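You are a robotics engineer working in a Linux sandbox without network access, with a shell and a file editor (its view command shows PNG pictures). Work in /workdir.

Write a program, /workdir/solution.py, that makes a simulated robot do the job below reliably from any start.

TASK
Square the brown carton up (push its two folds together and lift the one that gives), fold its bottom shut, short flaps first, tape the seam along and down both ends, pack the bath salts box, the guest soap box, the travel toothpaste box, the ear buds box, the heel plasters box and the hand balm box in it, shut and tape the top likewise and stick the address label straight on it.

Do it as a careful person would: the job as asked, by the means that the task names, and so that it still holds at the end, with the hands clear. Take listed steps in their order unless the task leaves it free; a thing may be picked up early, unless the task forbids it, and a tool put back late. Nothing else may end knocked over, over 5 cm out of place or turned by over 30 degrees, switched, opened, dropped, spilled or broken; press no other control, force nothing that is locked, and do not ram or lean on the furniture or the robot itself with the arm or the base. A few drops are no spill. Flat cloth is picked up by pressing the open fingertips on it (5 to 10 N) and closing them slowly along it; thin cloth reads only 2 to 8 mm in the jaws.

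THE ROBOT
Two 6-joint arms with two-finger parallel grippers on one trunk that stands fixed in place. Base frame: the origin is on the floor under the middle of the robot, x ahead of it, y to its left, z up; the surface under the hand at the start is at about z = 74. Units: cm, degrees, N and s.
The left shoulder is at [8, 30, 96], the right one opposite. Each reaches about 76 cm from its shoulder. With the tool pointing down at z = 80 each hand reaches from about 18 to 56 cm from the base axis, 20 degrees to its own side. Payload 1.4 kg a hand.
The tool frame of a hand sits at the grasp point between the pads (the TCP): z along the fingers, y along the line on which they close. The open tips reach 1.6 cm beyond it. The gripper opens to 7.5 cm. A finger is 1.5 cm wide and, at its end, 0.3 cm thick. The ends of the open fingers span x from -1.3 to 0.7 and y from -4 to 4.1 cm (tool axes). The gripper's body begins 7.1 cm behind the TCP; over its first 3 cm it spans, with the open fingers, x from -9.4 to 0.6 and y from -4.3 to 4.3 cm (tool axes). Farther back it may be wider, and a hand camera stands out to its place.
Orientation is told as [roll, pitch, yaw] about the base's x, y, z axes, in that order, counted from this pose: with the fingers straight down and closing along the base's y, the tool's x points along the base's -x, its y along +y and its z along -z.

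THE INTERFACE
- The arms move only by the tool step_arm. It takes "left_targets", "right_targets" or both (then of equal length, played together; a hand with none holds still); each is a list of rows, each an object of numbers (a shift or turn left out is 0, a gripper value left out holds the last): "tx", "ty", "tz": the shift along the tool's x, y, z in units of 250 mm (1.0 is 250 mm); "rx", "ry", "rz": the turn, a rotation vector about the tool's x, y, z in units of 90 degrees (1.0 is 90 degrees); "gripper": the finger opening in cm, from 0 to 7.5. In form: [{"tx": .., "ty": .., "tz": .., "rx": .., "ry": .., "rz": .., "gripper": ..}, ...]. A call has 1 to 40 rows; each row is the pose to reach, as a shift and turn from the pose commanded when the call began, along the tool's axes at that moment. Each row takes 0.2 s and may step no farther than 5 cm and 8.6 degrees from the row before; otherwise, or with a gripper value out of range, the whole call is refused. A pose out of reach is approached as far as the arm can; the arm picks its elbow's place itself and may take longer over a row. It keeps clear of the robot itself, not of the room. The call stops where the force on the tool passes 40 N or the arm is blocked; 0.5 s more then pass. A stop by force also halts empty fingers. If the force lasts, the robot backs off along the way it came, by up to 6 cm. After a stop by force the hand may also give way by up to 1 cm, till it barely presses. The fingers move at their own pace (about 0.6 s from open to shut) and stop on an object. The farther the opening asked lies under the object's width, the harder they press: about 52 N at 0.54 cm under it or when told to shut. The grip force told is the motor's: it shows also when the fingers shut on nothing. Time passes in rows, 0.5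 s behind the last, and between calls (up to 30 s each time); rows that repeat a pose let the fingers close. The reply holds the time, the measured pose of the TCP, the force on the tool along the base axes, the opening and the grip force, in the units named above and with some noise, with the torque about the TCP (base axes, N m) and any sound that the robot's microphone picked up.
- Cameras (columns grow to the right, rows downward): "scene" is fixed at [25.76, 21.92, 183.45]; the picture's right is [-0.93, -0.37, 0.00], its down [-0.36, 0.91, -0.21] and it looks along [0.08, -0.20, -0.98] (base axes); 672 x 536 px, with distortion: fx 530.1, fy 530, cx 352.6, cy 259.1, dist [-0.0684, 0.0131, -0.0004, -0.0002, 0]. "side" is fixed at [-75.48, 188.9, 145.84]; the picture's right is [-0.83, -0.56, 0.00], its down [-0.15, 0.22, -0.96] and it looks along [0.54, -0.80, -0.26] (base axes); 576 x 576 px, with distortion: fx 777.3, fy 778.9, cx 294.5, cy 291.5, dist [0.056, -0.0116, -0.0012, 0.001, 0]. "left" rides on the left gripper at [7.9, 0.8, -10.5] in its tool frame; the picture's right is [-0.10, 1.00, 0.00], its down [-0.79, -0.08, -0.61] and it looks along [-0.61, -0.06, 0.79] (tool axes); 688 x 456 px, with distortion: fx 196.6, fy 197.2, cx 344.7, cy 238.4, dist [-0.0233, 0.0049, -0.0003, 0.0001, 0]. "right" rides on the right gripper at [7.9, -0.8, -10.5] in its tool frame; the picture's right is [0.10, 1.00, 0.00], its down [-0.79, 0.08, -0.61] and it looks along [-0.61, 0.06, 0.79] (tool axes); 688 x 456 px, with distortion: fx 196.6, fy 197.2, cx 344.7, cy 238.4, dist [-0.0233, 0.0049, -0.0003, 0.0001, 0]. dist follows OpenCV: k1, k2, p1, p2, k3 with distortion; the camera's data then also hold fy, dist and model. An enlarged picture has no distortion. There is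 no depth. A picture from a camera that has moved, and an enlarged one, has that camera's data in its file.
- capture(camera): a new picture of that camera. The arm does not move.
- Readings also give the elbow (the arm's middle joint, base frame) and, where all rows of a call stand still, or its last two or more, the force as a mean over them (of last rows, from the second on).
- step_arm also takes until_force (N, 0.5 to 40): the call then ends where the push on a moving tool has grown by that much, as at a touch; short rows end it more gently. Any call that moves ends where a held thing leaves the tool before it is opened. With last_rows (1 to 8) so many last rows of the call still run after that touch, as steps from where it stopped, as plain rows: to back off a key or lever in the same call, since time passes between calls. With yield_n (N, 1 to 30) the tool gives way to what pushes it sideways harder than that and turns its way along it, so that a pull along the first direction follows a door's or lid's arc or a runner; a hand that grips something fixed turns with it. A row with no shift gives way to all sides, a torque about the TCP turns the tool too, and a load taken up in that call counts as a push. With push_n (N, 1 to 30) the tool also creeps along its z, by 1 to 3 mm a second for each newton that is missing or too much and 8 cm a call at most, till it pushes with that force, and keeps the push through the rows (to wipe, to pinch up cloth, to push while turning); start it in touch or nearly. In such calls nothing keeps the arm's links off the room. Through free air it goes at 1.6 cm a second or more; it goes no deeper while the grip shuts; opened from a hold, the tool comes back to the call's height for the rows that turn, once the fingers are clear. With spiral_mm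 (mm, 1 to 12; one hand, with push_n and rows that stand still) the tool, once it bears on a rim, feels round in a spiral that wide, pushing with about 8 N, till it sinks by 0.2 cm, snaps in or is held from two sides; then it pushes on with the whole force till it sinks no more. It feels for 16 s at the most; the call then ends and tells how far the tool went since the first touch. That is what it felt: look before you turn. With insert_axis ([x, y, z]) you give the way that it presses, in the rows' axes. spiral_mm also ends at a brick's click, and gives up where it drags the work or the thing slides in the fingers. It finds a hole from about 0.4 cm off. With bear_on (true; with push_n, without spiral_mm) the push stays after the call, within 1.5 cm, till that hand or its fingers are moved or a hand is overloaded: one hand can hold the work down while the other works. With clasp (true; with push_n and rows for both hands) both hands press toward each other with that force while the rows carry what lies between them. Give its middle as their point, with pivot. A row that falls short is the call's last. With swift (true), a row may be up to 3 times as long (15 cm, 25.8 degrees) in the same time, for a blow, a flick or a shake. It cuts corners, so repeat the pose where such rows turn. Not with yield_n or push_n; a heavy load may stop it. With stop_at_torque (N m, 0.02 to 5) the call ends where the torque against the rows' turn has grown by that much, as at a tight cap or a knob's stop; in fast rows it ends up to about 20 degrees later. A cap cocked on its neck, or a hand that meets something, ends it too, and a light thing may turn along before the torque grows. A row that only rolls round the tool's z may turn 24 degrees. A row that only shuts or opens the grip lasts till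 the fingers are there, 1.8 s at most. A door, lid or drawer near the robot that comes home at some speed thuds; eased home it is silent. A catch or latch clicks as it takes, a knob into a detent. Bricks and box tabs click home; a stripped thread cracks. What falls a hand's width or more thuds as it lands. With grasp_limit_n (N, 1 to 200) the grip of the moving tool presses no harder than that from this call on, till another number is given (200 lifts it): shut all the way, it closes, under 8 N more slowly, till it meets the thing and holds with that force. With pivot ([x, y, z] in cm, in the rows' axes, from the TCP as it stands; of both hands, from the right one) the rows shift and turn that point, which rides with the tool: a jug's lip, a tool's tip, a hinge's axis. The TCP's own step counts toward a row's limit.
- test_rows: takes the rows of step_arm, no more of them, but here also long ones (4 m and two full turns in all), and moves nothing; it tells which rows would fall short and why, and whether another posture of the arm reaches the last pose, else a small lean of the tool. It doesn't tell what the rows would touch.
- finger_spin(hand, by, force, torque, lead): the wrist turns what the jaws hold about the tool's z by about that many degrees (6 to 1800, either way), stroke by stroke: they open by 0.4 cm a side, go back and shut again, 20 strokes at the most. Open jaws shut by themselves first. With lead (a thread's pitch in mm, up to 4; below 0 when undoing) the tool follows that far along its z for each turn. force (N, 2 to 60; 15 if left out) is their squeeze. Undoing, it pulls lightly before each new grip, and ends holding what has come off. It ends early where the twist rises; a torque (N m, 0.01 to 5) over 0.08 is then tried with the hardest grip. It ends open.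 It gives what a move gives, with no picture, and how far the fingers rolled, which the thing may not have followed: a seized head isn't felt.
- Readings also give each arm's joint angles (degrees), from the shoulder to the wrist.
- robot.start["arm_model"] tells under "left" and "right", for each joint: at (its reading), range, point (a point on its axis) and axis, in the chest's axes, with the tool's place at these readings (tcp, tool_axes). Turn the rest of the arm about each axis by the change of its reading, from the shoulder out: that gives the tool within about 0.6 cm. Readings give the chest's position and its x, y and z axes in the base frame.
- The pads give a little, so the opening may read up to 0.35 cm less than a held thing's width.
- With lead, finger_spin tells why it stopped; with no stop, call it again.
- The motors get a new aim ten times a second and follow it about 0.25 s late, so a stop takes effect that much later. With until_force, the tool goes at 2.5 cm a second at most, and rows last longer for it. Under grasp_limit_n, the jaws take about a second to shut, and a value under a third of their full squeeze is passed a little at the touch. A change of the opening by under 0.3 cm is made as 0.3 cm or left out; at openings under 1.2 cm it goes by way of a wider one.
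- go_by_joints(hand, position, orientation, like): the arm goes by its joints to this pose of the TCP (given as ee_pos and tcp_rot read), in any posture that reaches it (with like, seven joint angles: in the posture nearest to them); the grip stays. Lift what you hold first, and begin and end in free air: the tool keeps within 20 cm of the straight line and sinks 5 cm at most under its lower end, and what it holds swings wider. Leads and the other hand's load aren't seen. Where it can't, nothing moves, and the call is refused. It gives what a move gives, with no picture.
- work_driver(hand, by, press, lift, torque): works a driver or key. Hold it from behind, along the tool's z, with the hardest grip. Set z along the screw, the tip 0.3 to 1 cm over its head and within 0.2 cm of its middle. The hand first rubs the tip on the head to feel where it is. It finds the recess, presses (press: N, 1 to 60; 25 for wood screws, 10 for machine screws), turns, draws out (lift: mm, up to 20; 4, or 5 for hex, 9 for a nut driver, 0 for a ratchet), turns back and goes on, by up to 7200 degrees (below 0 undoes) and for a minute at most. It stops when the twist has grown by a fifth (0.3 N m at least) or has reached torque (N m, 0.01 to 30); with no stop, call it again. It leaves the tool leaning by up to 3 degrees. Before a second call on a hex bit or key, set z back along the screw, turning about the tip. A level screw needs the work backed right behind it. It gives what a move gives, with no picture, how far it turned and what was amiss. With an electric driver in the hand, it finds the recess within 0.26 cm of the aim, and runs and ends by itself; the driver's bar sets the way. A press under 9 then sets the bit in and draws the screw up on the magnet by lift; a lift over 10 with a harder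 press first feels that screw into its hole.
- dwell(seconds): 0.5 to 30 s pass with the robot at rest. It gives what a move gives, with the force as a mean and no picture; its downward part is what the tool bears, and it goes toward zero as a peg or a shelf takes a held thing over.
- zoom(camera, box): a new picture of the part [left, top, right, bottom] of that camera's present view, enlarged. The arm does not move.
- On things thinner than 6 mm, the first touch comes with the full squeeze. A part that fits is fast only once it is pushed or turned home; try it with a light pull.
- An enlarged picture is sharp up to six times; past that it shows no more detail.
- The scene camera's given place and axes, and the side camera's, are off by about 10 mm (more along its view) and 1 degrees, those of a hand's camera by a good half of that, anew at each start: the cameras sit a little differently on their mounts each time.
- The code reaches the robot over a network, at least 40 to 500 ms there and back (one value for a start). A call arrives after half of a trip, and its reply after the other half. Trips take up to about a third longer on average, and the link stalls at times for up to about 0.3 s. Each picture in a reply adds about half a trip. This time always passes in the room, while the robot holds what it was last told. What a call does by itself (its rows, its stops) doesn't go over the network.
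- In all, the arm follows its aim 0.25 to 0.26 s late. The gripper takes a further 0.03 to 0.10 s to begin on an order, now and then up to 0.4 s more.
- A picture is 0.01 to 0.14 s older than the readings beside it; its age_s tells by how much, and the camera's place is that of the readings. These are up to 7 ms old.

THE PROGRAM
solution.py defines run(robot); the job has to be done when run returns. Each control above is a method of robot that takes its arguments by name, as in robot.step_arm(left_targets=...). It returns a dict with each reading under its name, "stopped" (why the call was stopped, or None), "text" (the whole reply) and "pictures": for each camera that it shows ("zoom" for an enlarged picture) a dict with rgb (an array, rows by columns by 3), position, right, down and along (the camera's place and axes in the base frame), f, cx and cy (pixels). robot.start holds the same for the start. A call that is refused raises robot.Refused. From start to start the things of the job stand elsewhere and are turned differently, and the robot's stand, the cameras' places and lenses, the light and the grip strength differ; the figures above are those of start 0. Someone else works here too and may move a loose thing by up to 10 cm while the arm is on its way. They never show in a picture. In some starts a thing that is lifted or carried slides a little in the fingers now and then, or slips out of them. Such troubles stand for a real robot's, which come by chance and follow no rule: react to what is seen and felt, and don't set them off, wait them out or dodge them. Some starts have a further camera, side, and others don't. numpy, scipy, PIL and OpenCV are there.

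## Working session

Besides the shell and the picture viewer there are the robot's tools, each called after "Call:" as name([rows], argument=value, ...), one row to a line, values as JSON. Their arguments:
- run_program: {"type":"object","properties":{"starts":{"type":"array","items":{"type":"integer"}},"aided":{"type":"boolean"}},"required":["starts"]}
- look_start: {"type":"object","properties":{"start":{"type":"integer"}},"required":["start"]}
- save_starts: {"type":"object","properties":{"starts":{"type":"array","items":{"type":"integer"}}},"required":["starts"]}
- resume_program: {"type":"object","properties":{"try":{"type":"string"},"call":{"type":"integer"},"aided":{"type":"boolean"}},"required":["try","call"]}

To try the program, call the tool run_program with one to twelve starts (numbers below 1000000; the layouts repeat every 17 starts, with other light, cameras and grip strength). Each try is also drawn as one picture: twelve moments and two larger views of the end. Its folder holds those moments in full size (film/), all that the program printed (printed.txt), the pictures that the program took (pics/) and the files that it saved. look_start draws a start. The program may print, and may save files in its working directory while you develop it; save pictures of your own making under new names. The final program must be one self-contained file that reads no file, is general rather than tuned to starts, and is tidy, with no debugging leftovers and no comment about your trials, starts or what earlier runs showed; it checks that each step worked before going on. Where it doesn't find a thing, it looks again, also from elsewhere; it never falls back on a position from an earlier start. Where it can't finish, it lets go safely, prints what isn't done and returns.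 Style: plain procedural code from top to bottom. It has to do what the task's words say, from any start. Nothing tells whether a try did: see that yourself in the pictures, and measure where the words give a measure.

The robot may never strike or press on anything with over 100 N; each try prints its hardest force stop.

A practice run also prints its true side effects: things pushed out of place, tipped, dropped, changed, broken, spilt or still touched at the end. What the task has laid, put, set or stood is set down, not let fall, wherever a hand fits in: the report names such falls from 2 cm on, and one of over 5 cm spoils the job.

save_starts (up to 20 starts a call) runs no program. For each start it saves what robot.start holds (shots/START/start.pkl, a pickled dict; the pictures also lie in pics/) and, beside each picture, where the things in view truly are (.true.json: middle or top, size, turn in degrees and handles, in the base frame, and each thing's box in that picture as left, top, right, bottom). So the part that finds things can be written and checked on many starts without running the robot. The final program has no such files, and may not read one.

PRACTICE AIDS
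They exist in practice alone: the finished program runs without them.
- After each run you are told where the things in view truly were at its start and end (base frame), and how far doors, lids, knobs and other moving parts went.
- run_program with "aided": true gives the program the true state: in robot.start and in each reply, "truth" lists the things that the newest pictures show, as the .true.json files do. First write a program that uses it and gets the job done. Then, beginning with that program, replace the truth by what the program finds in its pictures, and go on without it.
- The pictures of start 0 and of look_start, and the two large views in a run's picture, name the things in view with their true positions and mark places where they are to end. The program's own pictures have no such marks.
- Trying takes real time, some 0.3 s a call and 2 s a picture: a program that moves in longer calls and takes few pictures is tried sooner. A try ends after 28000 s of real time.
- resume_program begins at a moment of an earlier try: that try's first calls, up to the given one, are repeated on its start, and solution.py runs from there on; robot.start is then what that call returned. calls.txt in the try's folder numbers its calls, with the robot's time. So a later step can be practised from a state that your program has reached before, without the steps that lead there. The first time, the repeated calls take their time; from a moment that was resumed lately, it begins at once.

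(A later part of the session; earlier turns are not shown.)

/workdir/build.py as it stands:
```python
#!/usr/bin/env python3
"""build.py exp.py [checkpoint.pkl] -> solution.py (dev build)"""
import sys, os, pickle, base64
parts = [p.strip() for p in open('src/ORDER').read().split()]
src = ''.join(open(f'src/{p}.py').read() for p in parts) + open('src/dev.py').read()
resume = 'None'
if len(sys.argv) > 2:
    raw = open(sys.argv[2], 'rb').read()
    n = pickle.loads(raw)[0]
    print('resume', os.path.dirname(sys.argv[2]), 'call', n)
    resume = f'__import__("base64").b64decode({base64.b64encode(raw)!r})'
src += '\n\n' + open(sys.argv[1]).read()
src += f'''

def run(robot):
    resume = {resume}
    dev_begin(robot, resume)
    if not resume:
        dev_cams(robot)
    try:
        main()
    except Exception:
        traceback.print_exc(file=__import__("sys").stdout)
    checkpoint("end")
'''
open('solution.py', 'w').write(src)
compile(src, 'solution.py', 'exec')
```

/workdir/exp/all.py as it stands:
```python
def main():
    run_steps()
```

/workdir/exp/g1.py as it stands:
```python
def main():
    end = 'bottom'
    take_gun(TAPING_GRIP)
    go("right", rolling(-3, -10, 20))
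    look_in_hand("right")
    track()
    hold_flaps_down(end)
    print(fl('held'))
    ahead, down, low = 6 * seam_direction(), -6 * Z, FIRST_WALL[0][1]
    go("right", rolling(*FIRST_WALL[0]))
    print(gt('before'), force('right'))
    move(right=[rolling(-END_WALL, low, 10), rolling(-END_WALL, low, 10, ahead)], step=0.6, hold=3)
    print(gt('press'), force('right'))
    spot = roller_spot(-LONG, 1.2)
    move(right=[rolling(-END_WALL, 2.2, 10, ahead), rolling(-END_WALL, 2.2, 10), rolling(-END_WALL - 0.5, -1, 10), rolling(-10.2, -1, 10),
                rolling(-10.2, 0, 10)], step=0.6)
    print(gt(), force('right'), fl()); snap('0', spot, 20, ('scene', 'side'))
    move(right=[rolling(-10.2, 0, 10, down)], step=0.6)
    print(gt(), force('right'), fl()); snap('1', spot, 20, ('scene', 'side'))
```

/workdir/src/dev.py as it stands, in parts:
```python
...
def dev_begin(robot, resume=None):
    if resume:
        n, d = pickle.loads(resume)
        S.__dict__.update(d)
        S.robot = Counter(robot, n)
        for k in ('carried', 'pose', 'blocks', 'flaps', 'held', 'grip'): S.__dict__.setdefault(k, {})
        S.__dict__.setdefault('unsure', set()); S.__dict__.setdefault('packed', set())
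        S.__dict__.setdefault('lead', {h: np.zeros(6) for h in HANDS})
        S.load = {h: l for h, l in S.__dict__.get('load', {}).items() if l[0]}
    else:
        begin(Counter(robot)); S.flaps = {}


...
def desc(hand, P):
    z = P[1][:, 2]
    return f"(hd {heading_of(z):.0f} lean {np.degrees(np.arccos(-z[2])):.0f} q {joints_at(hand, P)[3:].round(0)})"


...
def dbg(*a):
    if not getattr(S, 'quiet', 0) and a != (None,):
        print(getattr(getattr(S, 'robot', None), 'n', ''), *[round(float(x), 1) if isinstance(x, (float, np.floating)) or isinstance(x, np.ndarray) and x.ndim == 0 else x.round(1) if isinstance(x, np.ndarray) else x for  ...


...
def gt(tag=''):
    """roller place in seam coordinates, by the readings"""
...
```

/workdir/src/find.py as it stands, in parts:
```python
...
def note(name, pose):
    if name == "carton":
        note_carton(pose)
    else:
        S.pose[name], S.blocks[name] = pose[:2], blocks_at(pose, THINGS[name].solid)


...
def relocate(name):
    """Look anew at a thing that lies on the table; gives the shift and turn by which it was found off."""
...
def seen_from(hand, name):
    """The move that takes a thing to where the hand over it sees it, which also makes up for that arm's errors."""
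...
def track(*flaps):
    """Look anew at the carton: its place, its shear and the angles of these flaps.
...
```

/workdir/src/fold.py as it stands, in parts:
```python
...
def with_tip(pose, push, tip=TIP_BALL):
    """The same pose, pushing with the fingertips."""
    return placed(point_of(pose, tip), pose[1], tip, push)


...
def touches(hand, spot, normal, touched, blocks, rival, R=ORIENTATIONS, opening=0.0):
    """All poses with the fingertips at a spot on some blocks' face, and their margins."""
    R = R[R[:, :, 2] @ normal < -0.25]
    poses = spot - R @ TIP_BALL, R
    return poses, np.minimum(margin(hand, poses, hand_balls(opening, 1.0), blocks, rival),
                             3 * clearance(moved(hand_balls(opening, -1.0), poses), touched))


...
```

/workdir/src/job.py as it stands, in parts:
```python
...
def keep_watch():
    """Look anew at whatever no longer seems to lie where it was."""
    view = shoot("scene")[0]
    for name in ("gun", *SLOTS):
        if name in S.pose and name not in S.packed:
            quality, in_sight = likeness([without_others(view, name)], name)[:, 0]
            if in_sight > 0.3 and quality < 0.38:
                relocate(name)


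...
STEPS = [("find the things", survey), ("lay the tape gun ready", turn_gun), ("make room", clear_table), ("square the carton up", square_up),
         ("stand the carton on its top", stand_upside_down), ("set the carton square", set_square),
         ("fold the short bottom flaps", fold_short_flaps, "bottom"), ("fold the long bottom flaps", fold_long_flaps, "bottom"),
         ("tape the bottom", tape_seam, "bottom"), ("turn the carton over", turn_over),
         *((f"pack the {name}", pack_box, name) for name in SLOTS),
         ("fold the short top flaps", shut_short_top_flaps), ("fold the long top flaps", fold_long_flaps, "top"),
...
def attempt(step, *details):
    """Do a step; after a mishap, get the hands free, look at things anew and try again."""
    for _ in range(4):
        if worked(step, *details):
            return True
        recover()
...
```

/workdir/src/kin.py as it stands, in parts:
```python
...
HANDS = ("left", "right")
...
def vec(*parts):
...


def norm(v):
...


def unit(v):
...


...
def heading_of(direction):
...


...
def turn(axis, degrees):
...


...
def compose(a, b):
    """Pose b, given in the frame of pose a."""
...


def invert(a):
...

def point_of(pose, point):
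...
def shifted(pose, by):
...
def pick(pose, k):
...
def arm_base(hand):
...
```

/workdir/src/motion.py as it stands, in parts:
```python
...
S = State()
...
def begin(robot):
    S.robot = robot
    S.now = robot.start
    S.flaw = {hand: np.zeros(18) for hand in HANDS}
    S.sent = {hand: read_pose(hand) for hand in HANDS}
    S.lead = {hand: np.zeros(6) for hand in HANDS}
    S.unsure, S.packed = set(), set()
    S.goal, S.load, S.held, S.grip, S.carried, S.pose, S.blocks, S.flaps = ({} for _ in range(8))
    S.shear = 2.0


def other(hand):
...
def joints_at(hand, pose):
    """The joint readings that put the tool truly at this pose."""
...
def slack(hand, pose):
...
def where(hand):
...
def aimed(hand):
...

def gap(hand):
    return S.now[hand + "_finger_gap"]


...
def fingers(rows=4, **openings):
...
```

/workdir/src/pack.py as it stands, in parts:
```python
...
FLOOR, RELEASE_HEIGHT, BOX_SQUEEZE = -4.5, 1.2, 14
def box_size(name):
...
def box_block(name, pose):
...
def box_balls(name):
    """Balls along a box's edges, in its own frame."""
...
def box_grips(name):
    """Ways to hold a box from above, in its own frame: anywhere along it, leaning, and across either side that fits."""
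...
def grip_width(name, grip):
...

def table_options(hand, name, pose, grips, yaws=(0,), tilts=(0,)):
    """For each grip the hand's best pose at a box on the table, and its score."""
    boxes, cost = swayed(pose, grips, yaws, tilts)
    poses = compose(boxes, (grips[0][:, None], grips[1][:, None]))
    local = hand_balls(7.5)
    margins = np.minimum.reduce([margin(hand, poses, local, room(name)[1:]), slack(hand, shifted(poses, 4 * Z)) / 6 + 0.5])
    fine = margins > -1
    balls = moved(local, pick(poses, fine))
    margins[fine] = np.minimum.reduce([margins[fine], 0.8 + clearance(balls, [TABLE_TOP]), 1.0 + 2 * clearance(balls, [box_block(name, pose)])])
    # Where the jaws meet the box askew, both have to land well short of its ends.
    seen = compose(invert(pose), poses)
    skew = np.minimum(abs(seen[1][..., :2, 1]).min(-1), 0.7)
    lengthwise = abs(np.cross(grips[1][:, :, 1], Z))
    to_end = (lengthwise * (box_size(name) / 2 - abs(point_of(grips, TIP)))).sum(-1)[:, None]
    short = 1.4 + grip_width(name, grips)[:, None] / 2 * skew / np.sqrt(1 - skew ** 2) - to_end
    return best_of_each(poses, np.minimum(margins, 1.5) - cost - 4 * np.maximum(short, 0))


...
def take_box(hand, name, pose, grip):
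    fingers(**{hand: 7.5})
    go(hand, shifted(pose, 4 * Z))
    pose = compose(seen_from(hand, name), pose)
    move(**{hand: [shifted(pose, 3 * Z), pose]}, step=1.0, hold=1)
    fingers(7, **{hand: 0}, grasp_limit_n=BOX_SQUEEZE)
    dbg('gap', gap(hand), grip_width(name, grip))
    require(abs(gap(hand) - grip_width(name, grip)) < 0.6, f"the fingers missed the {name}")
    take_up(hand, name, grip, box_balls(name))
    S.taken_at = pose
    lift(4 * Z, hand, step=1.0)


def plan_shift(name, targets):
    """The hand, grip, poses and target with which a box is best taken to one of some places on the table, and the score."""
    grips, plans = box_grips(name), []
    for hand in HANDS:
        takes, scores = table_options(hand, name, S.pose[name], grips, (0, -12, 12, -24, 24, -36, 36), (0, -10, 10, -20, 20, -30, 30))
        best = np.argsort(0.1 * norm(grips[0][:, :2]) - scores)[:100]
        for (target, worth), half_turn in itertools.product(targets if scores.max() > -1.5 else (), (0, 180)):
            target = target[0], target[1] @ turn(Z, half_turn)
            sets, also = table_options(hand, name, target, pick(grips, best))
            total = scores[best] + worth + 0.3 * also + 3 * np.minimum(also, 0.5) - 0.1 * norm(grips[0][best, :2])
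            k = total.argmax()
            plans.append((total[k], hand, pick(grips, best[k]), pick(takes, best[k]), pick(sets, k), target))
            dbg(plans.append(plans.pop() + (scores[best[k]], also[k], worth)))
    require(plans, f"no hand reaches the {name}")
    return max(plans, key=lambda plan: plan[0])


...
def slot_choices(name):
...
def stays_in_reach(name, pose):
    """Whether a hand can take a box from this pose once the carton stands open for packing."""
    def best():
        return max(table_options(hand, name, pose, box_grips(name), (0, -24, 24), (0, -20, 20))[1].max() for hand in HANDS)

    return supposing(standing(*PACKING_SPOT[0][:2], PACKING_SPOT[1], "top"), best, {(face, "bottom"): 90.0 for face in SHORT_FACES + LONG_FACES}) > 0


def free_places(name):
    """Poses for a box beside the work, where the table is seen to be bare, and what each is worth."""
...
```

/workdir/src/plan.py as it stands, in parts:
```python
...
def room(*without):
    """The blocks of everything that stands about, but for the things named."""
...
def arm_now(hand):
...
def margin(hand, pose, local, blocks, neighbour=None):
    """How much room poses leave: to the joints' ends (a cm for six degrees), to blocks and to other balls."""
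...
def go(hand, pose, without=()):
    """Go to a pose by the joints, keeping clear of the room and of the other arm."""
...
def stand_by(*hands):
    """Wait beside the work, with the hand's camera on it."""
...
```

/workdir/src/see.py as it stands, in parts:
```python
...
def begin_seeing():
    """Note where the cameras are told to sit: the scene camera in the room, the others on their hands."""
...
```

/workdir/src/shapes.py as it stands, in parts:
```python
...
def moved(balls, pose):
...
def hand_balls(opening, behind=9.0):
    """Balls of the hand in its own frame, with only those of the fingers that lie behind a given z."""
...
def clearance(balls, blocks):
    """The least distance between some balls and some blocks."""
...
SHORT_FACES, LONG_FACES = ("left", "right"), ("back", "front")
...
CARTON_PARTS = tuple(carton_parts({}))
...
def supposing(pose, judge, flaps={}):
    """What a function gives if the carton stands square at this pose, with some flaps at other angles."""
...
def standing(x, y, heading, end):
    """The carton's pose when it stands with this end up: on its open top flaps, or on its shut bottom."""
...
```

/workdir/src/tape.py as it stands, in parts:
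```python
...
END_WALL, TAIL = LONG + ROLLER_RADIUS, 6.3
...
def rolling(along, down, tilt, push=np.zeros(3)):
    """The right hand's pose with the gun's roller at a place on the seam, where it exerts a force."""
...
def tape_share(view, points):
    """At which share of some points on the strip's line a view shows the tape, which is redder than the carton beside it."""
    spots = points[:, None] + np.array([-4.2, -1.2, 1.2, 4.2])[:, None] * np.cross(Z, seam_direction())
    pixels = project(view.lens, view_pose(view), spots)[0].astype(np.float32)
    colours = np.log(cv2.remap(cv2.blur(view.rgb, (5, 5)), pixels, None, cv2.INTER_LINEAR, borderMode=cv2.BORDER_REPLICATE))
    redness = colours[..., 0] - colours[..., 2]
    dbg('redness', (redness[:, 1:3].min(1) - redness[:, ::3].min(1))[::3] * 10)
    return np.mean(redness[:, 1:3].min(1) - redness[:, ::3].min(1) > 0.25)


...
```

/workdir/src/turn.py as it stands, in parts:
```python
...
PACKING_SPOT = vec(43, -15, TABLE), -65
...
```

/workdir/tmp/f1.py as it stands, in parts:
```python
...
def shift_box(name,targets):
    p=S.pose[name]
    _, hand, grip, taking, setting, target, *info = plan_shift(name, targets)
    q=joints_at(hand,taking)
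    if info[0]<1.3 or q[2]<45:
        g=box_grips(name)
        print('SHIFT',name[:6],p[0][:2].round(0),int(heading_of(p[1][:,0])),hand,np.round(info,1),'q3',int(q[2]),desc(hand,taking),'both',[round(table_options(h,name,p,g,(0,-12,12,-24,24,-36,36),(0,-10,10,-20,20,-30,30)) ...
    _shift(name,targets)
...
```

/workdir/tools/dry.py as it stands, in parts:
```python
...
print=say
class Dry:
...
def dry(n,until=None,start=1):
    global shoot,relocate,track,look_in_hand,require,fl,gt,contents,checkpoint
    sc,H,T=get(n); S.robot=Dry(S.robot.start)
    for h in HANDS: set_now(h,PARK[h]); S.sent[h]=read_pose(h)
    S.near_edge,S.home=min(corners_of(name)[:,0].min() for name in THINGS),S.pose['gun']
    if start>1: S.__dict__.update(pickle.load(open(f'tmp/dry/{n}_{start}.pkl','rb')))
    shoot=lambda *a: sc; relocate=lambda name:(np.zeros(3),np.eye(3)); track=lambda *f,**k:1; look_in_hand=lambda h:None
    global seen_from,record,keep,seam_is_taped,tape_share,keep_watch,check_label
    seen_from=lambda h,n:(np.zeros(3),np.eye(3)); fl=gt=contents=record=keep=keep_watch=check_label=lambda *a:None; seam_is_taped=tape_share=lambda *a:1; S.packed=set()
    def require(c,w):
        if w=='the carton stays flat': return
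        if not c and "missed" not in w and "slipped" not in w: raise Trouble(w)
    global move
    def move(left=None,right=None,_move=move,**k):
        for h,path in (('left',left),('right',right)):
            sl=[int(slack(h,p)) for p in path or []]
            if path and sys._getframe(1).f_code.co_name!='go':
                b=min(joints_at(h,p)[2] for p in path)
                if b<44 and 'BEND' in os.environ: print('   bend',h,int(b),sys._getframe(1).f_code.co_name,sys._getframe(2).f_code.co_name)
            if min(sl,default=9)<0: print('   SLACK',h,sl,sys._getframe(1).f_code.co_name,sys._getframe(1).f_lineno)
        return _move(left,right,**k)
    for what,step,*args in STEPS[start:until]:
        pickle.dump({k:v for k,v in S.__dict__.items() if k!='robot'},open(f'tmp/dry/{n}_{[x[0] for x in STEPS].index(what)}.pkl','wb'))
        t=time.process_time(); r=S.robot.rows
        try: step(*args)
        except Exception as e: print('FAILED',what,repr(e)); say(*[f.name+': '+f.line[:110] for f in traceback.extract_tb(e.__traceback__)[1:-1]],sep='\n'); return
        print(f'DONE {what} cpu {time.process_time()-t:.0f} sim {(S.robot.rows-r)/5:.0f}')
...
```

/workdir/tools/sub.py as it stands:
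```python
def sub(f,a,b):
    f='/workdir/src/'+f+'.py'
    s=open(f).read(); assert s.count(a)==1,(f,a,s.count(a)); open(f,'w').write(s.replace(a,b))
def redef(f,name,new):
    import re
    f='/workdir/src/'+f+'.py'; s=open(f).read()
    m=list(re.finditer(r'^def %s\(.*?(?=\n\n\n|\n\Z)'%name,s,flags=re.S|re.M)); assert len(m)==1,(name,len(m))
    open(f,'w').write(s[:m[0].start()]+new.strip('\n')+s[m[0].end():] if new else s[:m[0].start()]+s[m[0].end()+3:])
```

```bash
cd /workdir && cat src/label.py && python3 - <<'EOF'
exec(open('/workdir/tools/sub.py').read())
# --- tape
sub('tape','''    move(right=[rolling(-END_WALL, 2.2, 10, ahead), rolling(-END_WALL, 2.2, 10), rolling(-END_WALL - 0.5, -1, 10), rolling(-10.2, -1, 10),
                rolling(-10.2, 0, 10), rolling(-10.2, 0, 10, down), rolling(1, 0, 10, down)], step=0.6)
''','''    move(right=[rolling(-END_WALL, 2.2, 10, ahead)], step=0.6)
    for landing in (-9.7, -9.0, -8.0):
        move(right=[rolling(-END_WALL, 2.2, 10), rolling(-END_WALL - 0.5, -1, 10)], step=0.6)
        move(right=[rolling(landing, -1, 10), rolling(landing, 0, 10)], step=0.6)
        dbg(gt('landed'))
        move(right=[rolling(landing + 2.5, 0, 10, down)], step=0.6)
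        dbg(gt('on top'))
        if falls_short("right")[2] < 0.9:
            break
    move(right=[rolling(1, 0, 10, down)], step=0.6)
''')
sub('tape','''    """At which share of some points on the strip's line a view shows the tape, which is redder than the carton beside it."""''',
'''    """At which share of some points on the strip's line a view shows the tape: redder than the carton beside it, or glossy."""''')
sub('tape','''    redness = colours[..., 0] - colours[..., 2]
    dbg('redness', (redness[:, 1:3].min(1) - redness[:, ::3].min(1))[::3] * 10)
    return np.mean(redness[:, 1:3].min(1) - redness[:, ::3].min(1) > 0.25)
''','''    contrast = norm(colours[:, 1:3] - colours[:, ::3]).min(1)
    dbg('contrast', contrast[::3] * 10)
    return np.mean(contrast > 0.16)
''')
sub('motion','''def gap(hand):''','''def falls_short(hand):
    return aimed(hand)[0] - where(hand)[0]


def gap(hand):''')
sub('motion','S.unsure, S.packed = set(), set()','S.unsure, S.packed, S.awkward = set(), set(), set()')
sub('dev',"S.__dict__.setdefault('packed', set())","S.__dict__.setdefault('packed', set()); S.__dict__.setdefault('awkward', set())")
# --- boxes
sub('pack','''    margins = np.minimum.reduce([margin(hand, poses, local, room(name)[1:]), slack(hand, shifted(poses, 4 * Z)) / 6 + 0.5])
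''','''    margins = np.minimum.reduce([margin(hand, poses, local, room(name)[1:]), slack(hand, shifted(poses, 4 * Z)) / 6 + 0.5,
                                 slack(hand, shifted(poses, away_from(hand, pose[0]))) / 6 + 0.5])
''')
sub('pack','''def table_options(''','''def away_from(hand, place):
    return unit((place - arm_base(hand)) * (1, 1, 0))


def table_options(''')
sub('pack','''    move(**{hand: [shifted(pose, 3 * Z), pose]}, step=1.0, hold=1)
    fingers(7, **{hand: 0}, grasp_limit_n=BOX_SQUEEZE)
    dbg('gap', gap(hand), grip_width(name, grip))
    require(abs(gap(hand) - grip_width(name, grip)) < 0.6, f"the fingers missed the {name}")
''','''    S.awkward.add(name)
    move(**{hand: [shifted(pose, 3 * Z), pose]}, step=1.0, hold=1)
    require(norm(falls_short(hand)) < 1.5, f"the hand does not get at the {name}")
    fingers(7, **{hand: 0}, grasp_limit_n=BOX_SQUEEZE)
    dbg('gap', gap(hand), grip_width(name, grip), falls_short(hand))
    require(abs(gap(hand) - grip_width(name, grip)) < 0.6, f"the fingers missed the {name}")
    S.awkward.discard(name)
''')
sub('pack','''def plan_shift(name, targets):''','''def ease_of_taking(name, pose):
    return max(table_options(hand, name, pose, box_grips(name), (0, -24, 24), (0, -20, 20))[1].max() for hand in HANDS)


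def plan_drag(name):
    """The hand, its pose on a box's top and the way by which it best drags the box to where it is easy to take."""
    pose, (length, width, height), plans = S.pose[name], box_size(name), []
    solid = room(name, *CARTON_PARTS * int(S.shear < 55))[1:]
    for hand, by in itertools.product(HANDS, (0, -25, 25, -50, 50, -80, 80)):
        way = -turn(Z, by) @ away_from(hand, pose[0])
        # The fingertips bear behind the middle, or the box would tip.
        back = -(way @ pose[1][:, 1]) * (width / 2 - 1.1)
        spot = point_of(pose, vec(np.sign(-away_from(hand, pose[0]) @ pose[1][:, 0]) * (length / 2 - 3), back, height / 2 + 0.5))
        poses, margins = touches(hand, spot, Z, [box_block(name, pose)], room(name), arm_now(other(hand)))
        margins = np.minimum.reduce([margins, margin(hand, shifted(poses, 6 * way), hand_balls(0), room(name)),
                                     slack(hand, shifted(poses, 3 * Z + away_from(hand, spot))) / 6 + 0.5])
        k, end = np.argmax(np.minimum(margins, 2.0) - poses[1][:, 2, 2]), shifted(pose, 6 * way)
        least = min(margins[k], clearance(moved(box_balls(name), end), solid) + 0.5, 1.2)
        plans.append((3 * least + (ease_of_taking(name, end) if least > 0 else -9) - abs(by) / 100, hand, pick(poses, k), 6 * way))
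    dbg('drag', [(h[0], round(float(s), 1)) for s, h, *_ in plans])
    return max(plans, key=lambda plan: plan[0])


def drag_nearer(name):
    """Press on a box that is hard to take and drag it a little toward the robot."""
    score, hand, pose, way = plan_drag(name)
    require(score > -5, f"no hand reaches the {name}")
    dbg('drag', hand, desc(hand, pose), way, joints_at(hand, pose)[2])
    fingers(**{hand: 0})
    go(hand, shifted(pose, 3 * Z))
    pose = compose(seen_from(hand, name), pose)
    end = shifted(pose, way)
    move(**{hand: [pose, with_tip(pose, -5 * Z), with_tip(end, -5 * Z), end, shifted(end, 3 * Z)]}, step=0.7)
    stand_by(hand)
    note(name, shifted(S.pose[name], 0.8 * way))
    track()
    relocate(name)
    S.awkward.discard(name)


def make_takeable(name):
    relocate(name)
    for _ in range(2):
        if name in S.awkward or ease_of_taking(name, S.pose[name]) < 0.8:
            drag_nearer(name)


def plan_shift(name, targets):''')
sub('pack','''    def best():
        return max(table_options(hand, name, pose, box_grips(name), (0, -24, 24), (0, -20, 20))[1].max() for hand in HANDS)

    return supposing(standing(*PACKING_SPOT[0][:2], PACKING_SPOT[1], "top"), best, {(face, "bottom"): 90.0 for face in SHORT_FACES + LONG_FACES}) > 0
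''','''    carton, shut = standing(*PACKING_SPOT[0][:2], PACKING_SPOT[1], "top"), {(face, "bottom"): 90.0 for face in SHORT_FACES + LONG_FACES}
    return supposing(carton, lambda: ease_of_taking(name, pose), shut) > 0.8
''')
sub('pack','''        relocate(name)
        places = free_places(name)''','''        make_takeable(name)
        places = free_places(name)''')
sub('pack','''        relocate(name)
        choices = slot_choices(name)''','''        make_takeable(name)
        choices = slot_choices(name)''')
s=open('/workdir/src/job.py').read()
s+='''

def run(robot):
    begin(robot)
    begin_seeing()
    for k, (_, step, *details) in enumerate(STEPS):
        if not attempt(step, *details):
            print("Not done: " + "; ".join(what for what, *_ in STEPS[k:]))
            if "home" in vars(S) and step is not return_gun:
                attempt(return_gun)
            return
    print("The parcel is packed, taped and labelled.")
'''
open('/workdir/src/job.py','w').write(s)
EOF
export OMP_NUM_THREADS=1 OPENBLAS_NUM_THREADS=1; sed -i 's/S.packed=set()$/S.packed=set(); S.awkward=set()/' tools/dry.py
(python3 tmp/f1.py 0,1,2,3,4,5,6,7,8 > tmp/f1a.txt 2>&1 & python3 tmp/f1.py 9,10,11,12,13,14,15,16 > tmp/f1b.txt 2>&1; wait); cat tmp/f1a.txt tmp/f1b.txt | grep -E "SHIFT|===|FAIL|drag [lr]|Error|DONE make" | cut -c1-170
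```

```text
# ---------------------------------------------------------------- the address label

LABEL_PINCH, LABEL_OFF_SEAM = -4.0, 3.8
LABEL_BALLS = np.array([(x, y, -0.3 * (y + 4), 1.5) for x in (-2.5, 2.5) for y in (-1.5, 1.5, 4.5)])


def label_place():
    """The label's pose on the shut carton: beside the seam and along it."""
    along = -seam_direction()
    return S.pose["carton"][0] + (HIGH + WALL / 2) * Z + LABEL_OFF_SEAM * np.cross(Z, along), axes_of(np.cross(along, Z), along, Z)


def take_label():
    """Pinch the end of the label that stands out of the feeder, and draw it off."""
    relocate("label")
    slant, lean, roll = grid(range(-40, 41, 5), (66, 72, 78), (90, -90))
    R = aim(90 + slant, lean, roll)
    grips, pose = (LABEL_PINCH * Y - R @ TIP, R), S.pose["label"]
    stages = [pose, shifted(pose, -11 * pose[1][:, 1] + Z), shifted(label_place(), 1.3 * Z)]
    margins = np.minimum.reduce([slack("left", compose(stage, grips)) / 6 for stage in stages]
                                + [margin("left", compose(stage, grips), hand_balls(3.0, -1.0), room("label")) for stage in stages[:2]])
    k = np.argmax(np.minimum(margins, 1.5) - abs(slant) / 60 + lean / 60)
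    grip = pick(grips, k)
    dbg('label', margins[k], slant[k], lean[k], roll[k])
    fingers(left=3.0)
    go("left", shifted(compose(pose, grip), -5 * pose[1][:, 1]))
    stayed("label")
    pose = S.pose["label"]
    move([compose(pose, grip)], step=0.8, hold=1)
    settle(left=compose(pose, grip))
    fingers(6, left=0)
    S.blocks["feeder"] = S.blocks["label"][1:]
    take_up("left", "label", grip, LABEL_BALLS)
    move([compose(shifted(pose, -back * pose[1][:, 1] + up * Z), grip) for back, up in ((3, 0.3), (11, 1), (13, 8))], step=0.6)


def stick_label():
    """Lay the label's free end on the carton, press it on, let go of the other end and wipe it all down."""
    target = label_place()
    pose = compose(shifted(target, 1.3 * Z), S.grip["left"])
    go("left", shifted(pose, 6 * Z))
    settle(left=shifted(pose, 6 * Z))
    lift(-6 * Z, "left", step=0.6)
    wipe = [target[1] @ vec(x, y - 2.5, 0) for x, y in ((0, 4.8), (2.4, 4.8), (2.4, -4.8), (0, -4.8), (0, 4.8), (-2.4, 4.8), (-2.4, -4.8))]
    press, least = best_touch("right", point_of(target, vec(0, 2.5, 0.5)), Z, body_balls("left", pose, hand_balls(2)), wipe)
    dbg('press', least, desc('right', press))
    fingers(right=0)
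    go("right", shifted(press, 4 * Z))
    move(right=[press, with_tip(press, -12 * Z)], step=0.6, hold=2)
    let_go("left", target, 1.6)
    del S.blocks["label"]
    move([shifted(pose, -4 * target[1][:, 1]), shifted(pose, -6 * target[1][:, 1] + 7 * Z)], step=0.8)
    spots = [shifted(press, by) for by in wipe]
    holding = press_down([roller_spot(9.5, ROLLER_RADIUS - 0.5) + side * target[1][:, 0] for side in (0, 4, -4)], spots, 20)
    move(right=[with_tip(spot, -6 * Z) for spot in [press] + spots] + [spots[-1], shifted(spots[-1], 4 * Z)], step=0.8)
    ease_off(holding)
    stand_by("right")


def check_label():
    track()
    note("label", label_place())
    fit = snap_to_edges(views_of("label"), ["label"], {"label": 2 * ON_TABLE})["label"]
    del S.blocks["label"]
    dbg('label fit', 100 * fit, angle_between(S.pose["label"][1], label_place()[1]), S.pose['label'][0] - label_place()[0])
    require(fit > 0.5 and angle_between(S.pose["label"][1], label_place()[1]) < 10, "the label does not lie straight on the carton")
=== layout 0
SHIFT ear bu [63.  4.] 141 left [1.5 1.1 0.1] q3 41 (hd -38 lean 36 q [31. 11. 12.]) both [1.5, 0.3]
DONE make room cpu 5 sim 55
=== layout 1
DONE make room cpu 9 sim 85
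=== layout 2
23 drag right (hd 0 lean 24 q [ 39.  -3. -93.]) [-5.7 -1.8  0. ] 48.3
SHIFT ear bu [ 62. -39.] 72 right [1.1 1.5 0.2] q3 45 (hd 56 lean 31 q [ 53. -31. -85.]) both [-6.3, 1.1]
SHIFT heel p [56. 15.] 85 left [0.8 1.5 0.5] q3 44 (hd 62 lean 6 q [66. -6. 93.]) both [0.8, 0.6]
63 drag left (hd 0 lean 48 q [ 16. -19. -63.]) [-5.4  2.7  0. ] 45.8
67 drag left (hd 0 lean 36 q [ 30. -18.  77.]) [-5.4  2.7  0. ] 46.9
SHIFT travel [59.  4.] 83 left [ 0.6  1.5 -0. ] q3 42 (hd -63 lean 26 q [47. 16. 58.]) both [0.6, 1.2]
DONE make room cpu 25 sim 233
=== layout 3
SHIFT travel [63.  9.] 85 left [1.  1.5 0.1] q3 49 (hd -70 lean 48 q [28. 39. 42.]) both [1.0, 0.1]
SHIFT ear bu [ 66. -11.] 135 right [0.7 1.5 0.1] q3 43 (hd -14 lean 36 q [34. 17. 56.]) both [-0.1, 1.0]
DONE make room cpu 5 sim 57
=== layout 4
SHIFT travel [64. 16.] 110 left [1.  1.4 0.1] q3 55 (hd -45 lean 36 q [27. 18. 27.]) both [1.0, -3.9]
DONE make room cpu 12 sim 85
=== layout 5
43 drag left (hd 0 lean 48 q [   7.  -13. -104.]) [-5.5  2.3  0. ] 55.1
47 drag left (hd -20 lean 36 q [ 20.   4. -91.]) [-5.5  2.3  0. ] 58.3
SHIFT travel [61.  7.] 87 left [-0.3  1.5 -0. ] q3 37 (hd -78 lean 49 q [39. 45. 40.]) both [-0.0, -0.5]
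DONE make room cpu 15 sim 142
=== layout 6
SHIFT ear bu [ 71. -20.] 28 right [ 1.5  1.5 -0. ] q3 40 (hd 29 lean 48 q [ 17. -18. -14.]) both [-6.3, 1.5]
DONE make room cpu 11 sim 87
=== layout 7
SHIFT ear bu [ 63. -14.] 100 right [ 0.8  1.5 -0.3] q3 40 (hd 49 lean 16 q [ 53. -12.  99.]) both [-0.5, 0.9]
DONE make room cpu 13 sim 83
=== layout 8
DONE make room cpu 12 sim 124
=== layout 9
SHIFT guest  [65.  4.] 51 right [ 1.4  1.5 -1. ] q3 39 (hd 52 lean 48 q [ 19. -21. -17.]) both [0.1, 1.4]
DONE make room cpu 14 sim 117
=== layout 10
12 drag right (hd 120 lean 36 q [ 33. -31.  -2.]) [ 0.7 -6.   0. ] 65.5
DONE make room cpu 23 sim 137
=== layout 11
DONE make room cpu 10 sim 90
=== layout 12
32 drag left (hd 0 lean 48 q [ 15. -18. -92.]) [-5.4  2.7  0. ] 50.8
36 drag left (hd 0 lean 36 q [ 34. -18.  94.]) [-5.4  2.7  0. ] 45.2
SHIFT ear bu [58.  4.] 106 left [ 0.9  1.5 -0.2] q3 41 (hd -74 lean 36 q [46. 30. 50.]) both [0.9, 0.2]
DONE make room cpu 13 sim 134
=== layout 13
22 drag left (hd 0 lean 36 q [ 30. -18.  95.]) [-5.5  2.4  0. ] 45.0
SHIFT travel [61.  5.] 89 left [ 1.2  1.5 -0. ] q3 40 (hd -79 lean 48 q [38. 40. 52.]) both [1.2, 0.7]
SHIFT ear bu [ 66. -14.] -32 right [ 1.5  1.5 -0.1] q3 41 (hd -33 lean 48 q [33. 37. 43.]) both [-1.2, 1.5]
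DONE make room cpu 14 sim 120
=== layout 14
33 drag left (hd 0 lean 48 q [ 13. -19.  89.]) [-5.7  2.   0. ] 44.4
SHIFT travel [67.  8.] 100 left [ 1.   1.5 -0.1] q3 41 (hd -56 lean 48 q [23. 29. 33.]) both [1.0, -1.7]
50 drag right (hd 0 lean 36 q [26.  9. 90.]) [-5.7 -1.7  0. ] 48.7
SHIFT ear bu [ 64. -13.] 97 right [0.8 1.5 0.2] q3 41 (hd 72 lean 37 q [ 45. -32. -69.]) both [-0.8, 1.0]
DONE make room cpu 20 sim 163
=== layout 15
SHIFT ear bu [67. -3.] 80 right [ 0.8  1.5 -0.3] q3 42 (hd 60 lean 49 q [ 19. -29. -43.]) both [-0.8, 1.0]
DONE make room cpu 10 sim 88
=== layout 16
DONE make room cpu 10 sim 48
```

```bash
cd /workdir && python3 - <<'EOF'
exec(open('/workdir/tools/sub.py').read())
redef('pack','plan_drag','''
def plan_drag(name):
    """The hand and its poses that best drag a box by one end, swinging it about the other or trailing it, and the box's new pose."""
    start, (length, width, height), plans = S.pose[name], box_size(name), []
    solid = room(name, *CARTON_PARTS * int(S.shear < 55))[1:]
    for end, swing in itertools.product((1, -1), (40, -40, 0)):
        pivot, trail = -end * length / 2 * X, 6.0 * end * (swing == 0) * X
        boxes = [compose(start, (pivot - turn(Z, t * swing) @ pivot + t * trail, turn(Z, t * swing))) for t in np.linspace(0, 1, 5)]
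        gain = ease_of_taking(name, boxes[-1], *CARTON_PARTS * int(S.shear < 55))
        # The fingertips bear behind the middle, or the box would tip.
        spot = point_of(start, vec(end * (length / 2 - 1.6), -np.sign(end * swing) * (width / 2 - 1.2), height / 2 + 0.5))
        for hand in HANDS:
            poses, margins = touches(hand, spot, Z, [box_block(name, start)], room(name), arm_now(other(hand)))
            grips = compose(invert(start), poses)
            margins = np.minimum.reduce([margins, margin(hand, compose(boxes[-1], grips), hand_balls(0), room(name))]
                                        + [slack(hand, shifted(compose(box, grips), 3 * Z + away_from(hand, spot))) / 6 + 0.5 for box in boxes[::4]])
            k = np.argmax(np.minimum(margins, 2.0) - poses[1][:, 2, 2])
            least = min(margins[k], clearance(moved(box_balls(name), boxes[-1]), solid) + 0.5, 1.2)
            plans.append((3 * least + gain if least > 0.2 else -99, hand, [compose(box, pick(grips, k)) for box in boxes], boxes[-1]))
    dbg('drags', [(h[0], round(float(s), 1)) for s, h, *_ in plans])
    return max(plans, key=lambda plan: plan[0])
''')
redef('pack','drag_nearer','''
def drag_nearer(name):
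    score, hand, path, target = plan_drag(name)
    require(score > -99, f"no hand reaches the {name}")
    dbg('drag', hand, score, desc(hand, path[0]), desc(hand, path[-1]), target[0], heading_of(target[1][:, 0]))
    fingers(**{hand: 0})
    go(hand, shifted(path[0], 3 * Z))
    seen = seen_from(hand, name)
    path = [compose(seen, pose) for pose in path]
    move(**{hand: path[:1] + [with_tip(pose, -4 * Z) for pose in path] + [path[-1], shifted(path[-1], 3 * Z)]}, step=0.7, swing=3.5)
    note(name, target)
    stand_by(hand)
    track()
    relocate(name)
    S.awkward.discard(name)
''')
redef('pack','ease_of_taking','''
def ease_of_taking(name, pose, *without):
    return max(table_options(hand, name, pose, box_grips(name), (0, -24, 24), (0, -12, 12), without)[1].max() for hand in HANDS)
''')
sub('pack','''def table_options(hand, name, pose, grips, yaws=(0,), tilts=(0,)):''','''def table_options(hand, name, pose, grips, yaws=(0,), tilts=(0,), without=()):''')
sub('pack','''margin(hand, poses, local, room(name)[1:]), slack''','''margin(hand, poses, local, room(name, *without)[1:]), slack''')
sub('pack','(0, -12, 12, -24, 24, -36, 36), (0, -10, 10, -20, 20, -30, 30)','(0, -12, 12, -24, 24), (0, -12, 12, -24, 24)')
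sub('pack','ease_of_taking(name, S.pose[name]) < 0.8','ease_of_taking(name, S.pose[name]) < 0.45')
sub('pack','shut) > 0.8','shut) > 0.45')
EOF
export OMP_NUM_THREADS=1 OPENBLAS_NUM_THREADS=1; sed -i "s/if info\[0\]<1.3 or q\[2\]<45/if info[0]<0.9/; s/,'both'.*HANDS\])/)/" tmp/f1.py
(python3 tmp/f1.py 0,1,2,3,4,5,6,7,8 > tmp/f1a.txt 2>&1 & python3 tmp/f1.py 9,10,11,12,13,14,15,16 > tmp/f1b.txt 2>&1; wait); cat tmp/f1a.txt tmp/f1b.txt | grep -E "SHIFT|===|FAIL|drag [lr]|Error" | cut -c1-170
```

```text
=== layout 0
=== layout 1
=== layout 2
SHIFT heel p [56. 15.] 85 left [0.8 1.5 0.5] q3 44 (hd 62 lean 6 q [66. -6. 93.])
46 drag left 5.1 (hd -31 lean 48 q [ 1.  5. 92.]) (hd 9 lean 48 q [ 18. -32.  53.]) [63.4 -1.2 75.4] 123.9
SHIFT travel [63. -1.] 123 left [ 0.4  1.2 -0.1] q3 46 (hd -65 lean 55 q [13. 35. 14.])
=== layout 3
SHIFT ear bu [ 66. -11.] 135 right [0.8 1.5 0.1] q3 41 (hd -16 lean 38 q [35. 21. 44.])
=== layout 4
=== layout 5
43 drag left 5.1 (hd -31 lean 48 q [ 4. 10. 96.]) (hd 9 lean 48 q [ 16. -28.  58.]) [66.4  2.2 75.4] 127.1
SHIFT travel [66.  2.] 127 left [ 0.7  1.5 -0.2] q3 44 (hd -29 lean 48 q [13.  5.  3.])
=== layout 6
=== layout 7
SHIFT ear bu [ 63. -14.] 100 right [ 0.8  1.5 -0.3] q3 44 (hd 25 lean 13 q [ 51.  -5. 101.])
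=== layout 8
=== layout 9
=== layout 10
=== layout 11
=== layout 12
32 drag left 5.1 (hd -47 lean 48 q [16. 19. 77.]) (hd -7 lean 48 q [ 17. -19.  41.]) [64.7 -1.6 75.9] 146.3
=== layout 13
SHIFT travel [65.  3.] 89 left [ 0.7  1.2 -0.1] q3 40 (hd -67 lean 54 q [22. 38. 36.])
=== layout 14
33 drag left 5.1 (hd -31 lean 48 q [14. 11. 42.]) (hd 9 lean 48 q [ 16. -27.   4.]) [67.8  4.8 75.4] 140.3
50 drag right 5.1 (hd 31 lean 48 q [  3. -13.  37.]) (hd -9 lean 48 q [15. 21. 69.]) [ 71.1 -11.8  75.9] 57.7
=== layout 15
SHIFT ear bu [67. -3.] 80 right [ 0.8  1.5 -0.3] q3 43 (hd 58 lean 49 q [ 16. -27. -43.])
=== layout 16
```

```bash
cd /workdir && python3 build.py exp/all.py
```

```text
(no output)
```

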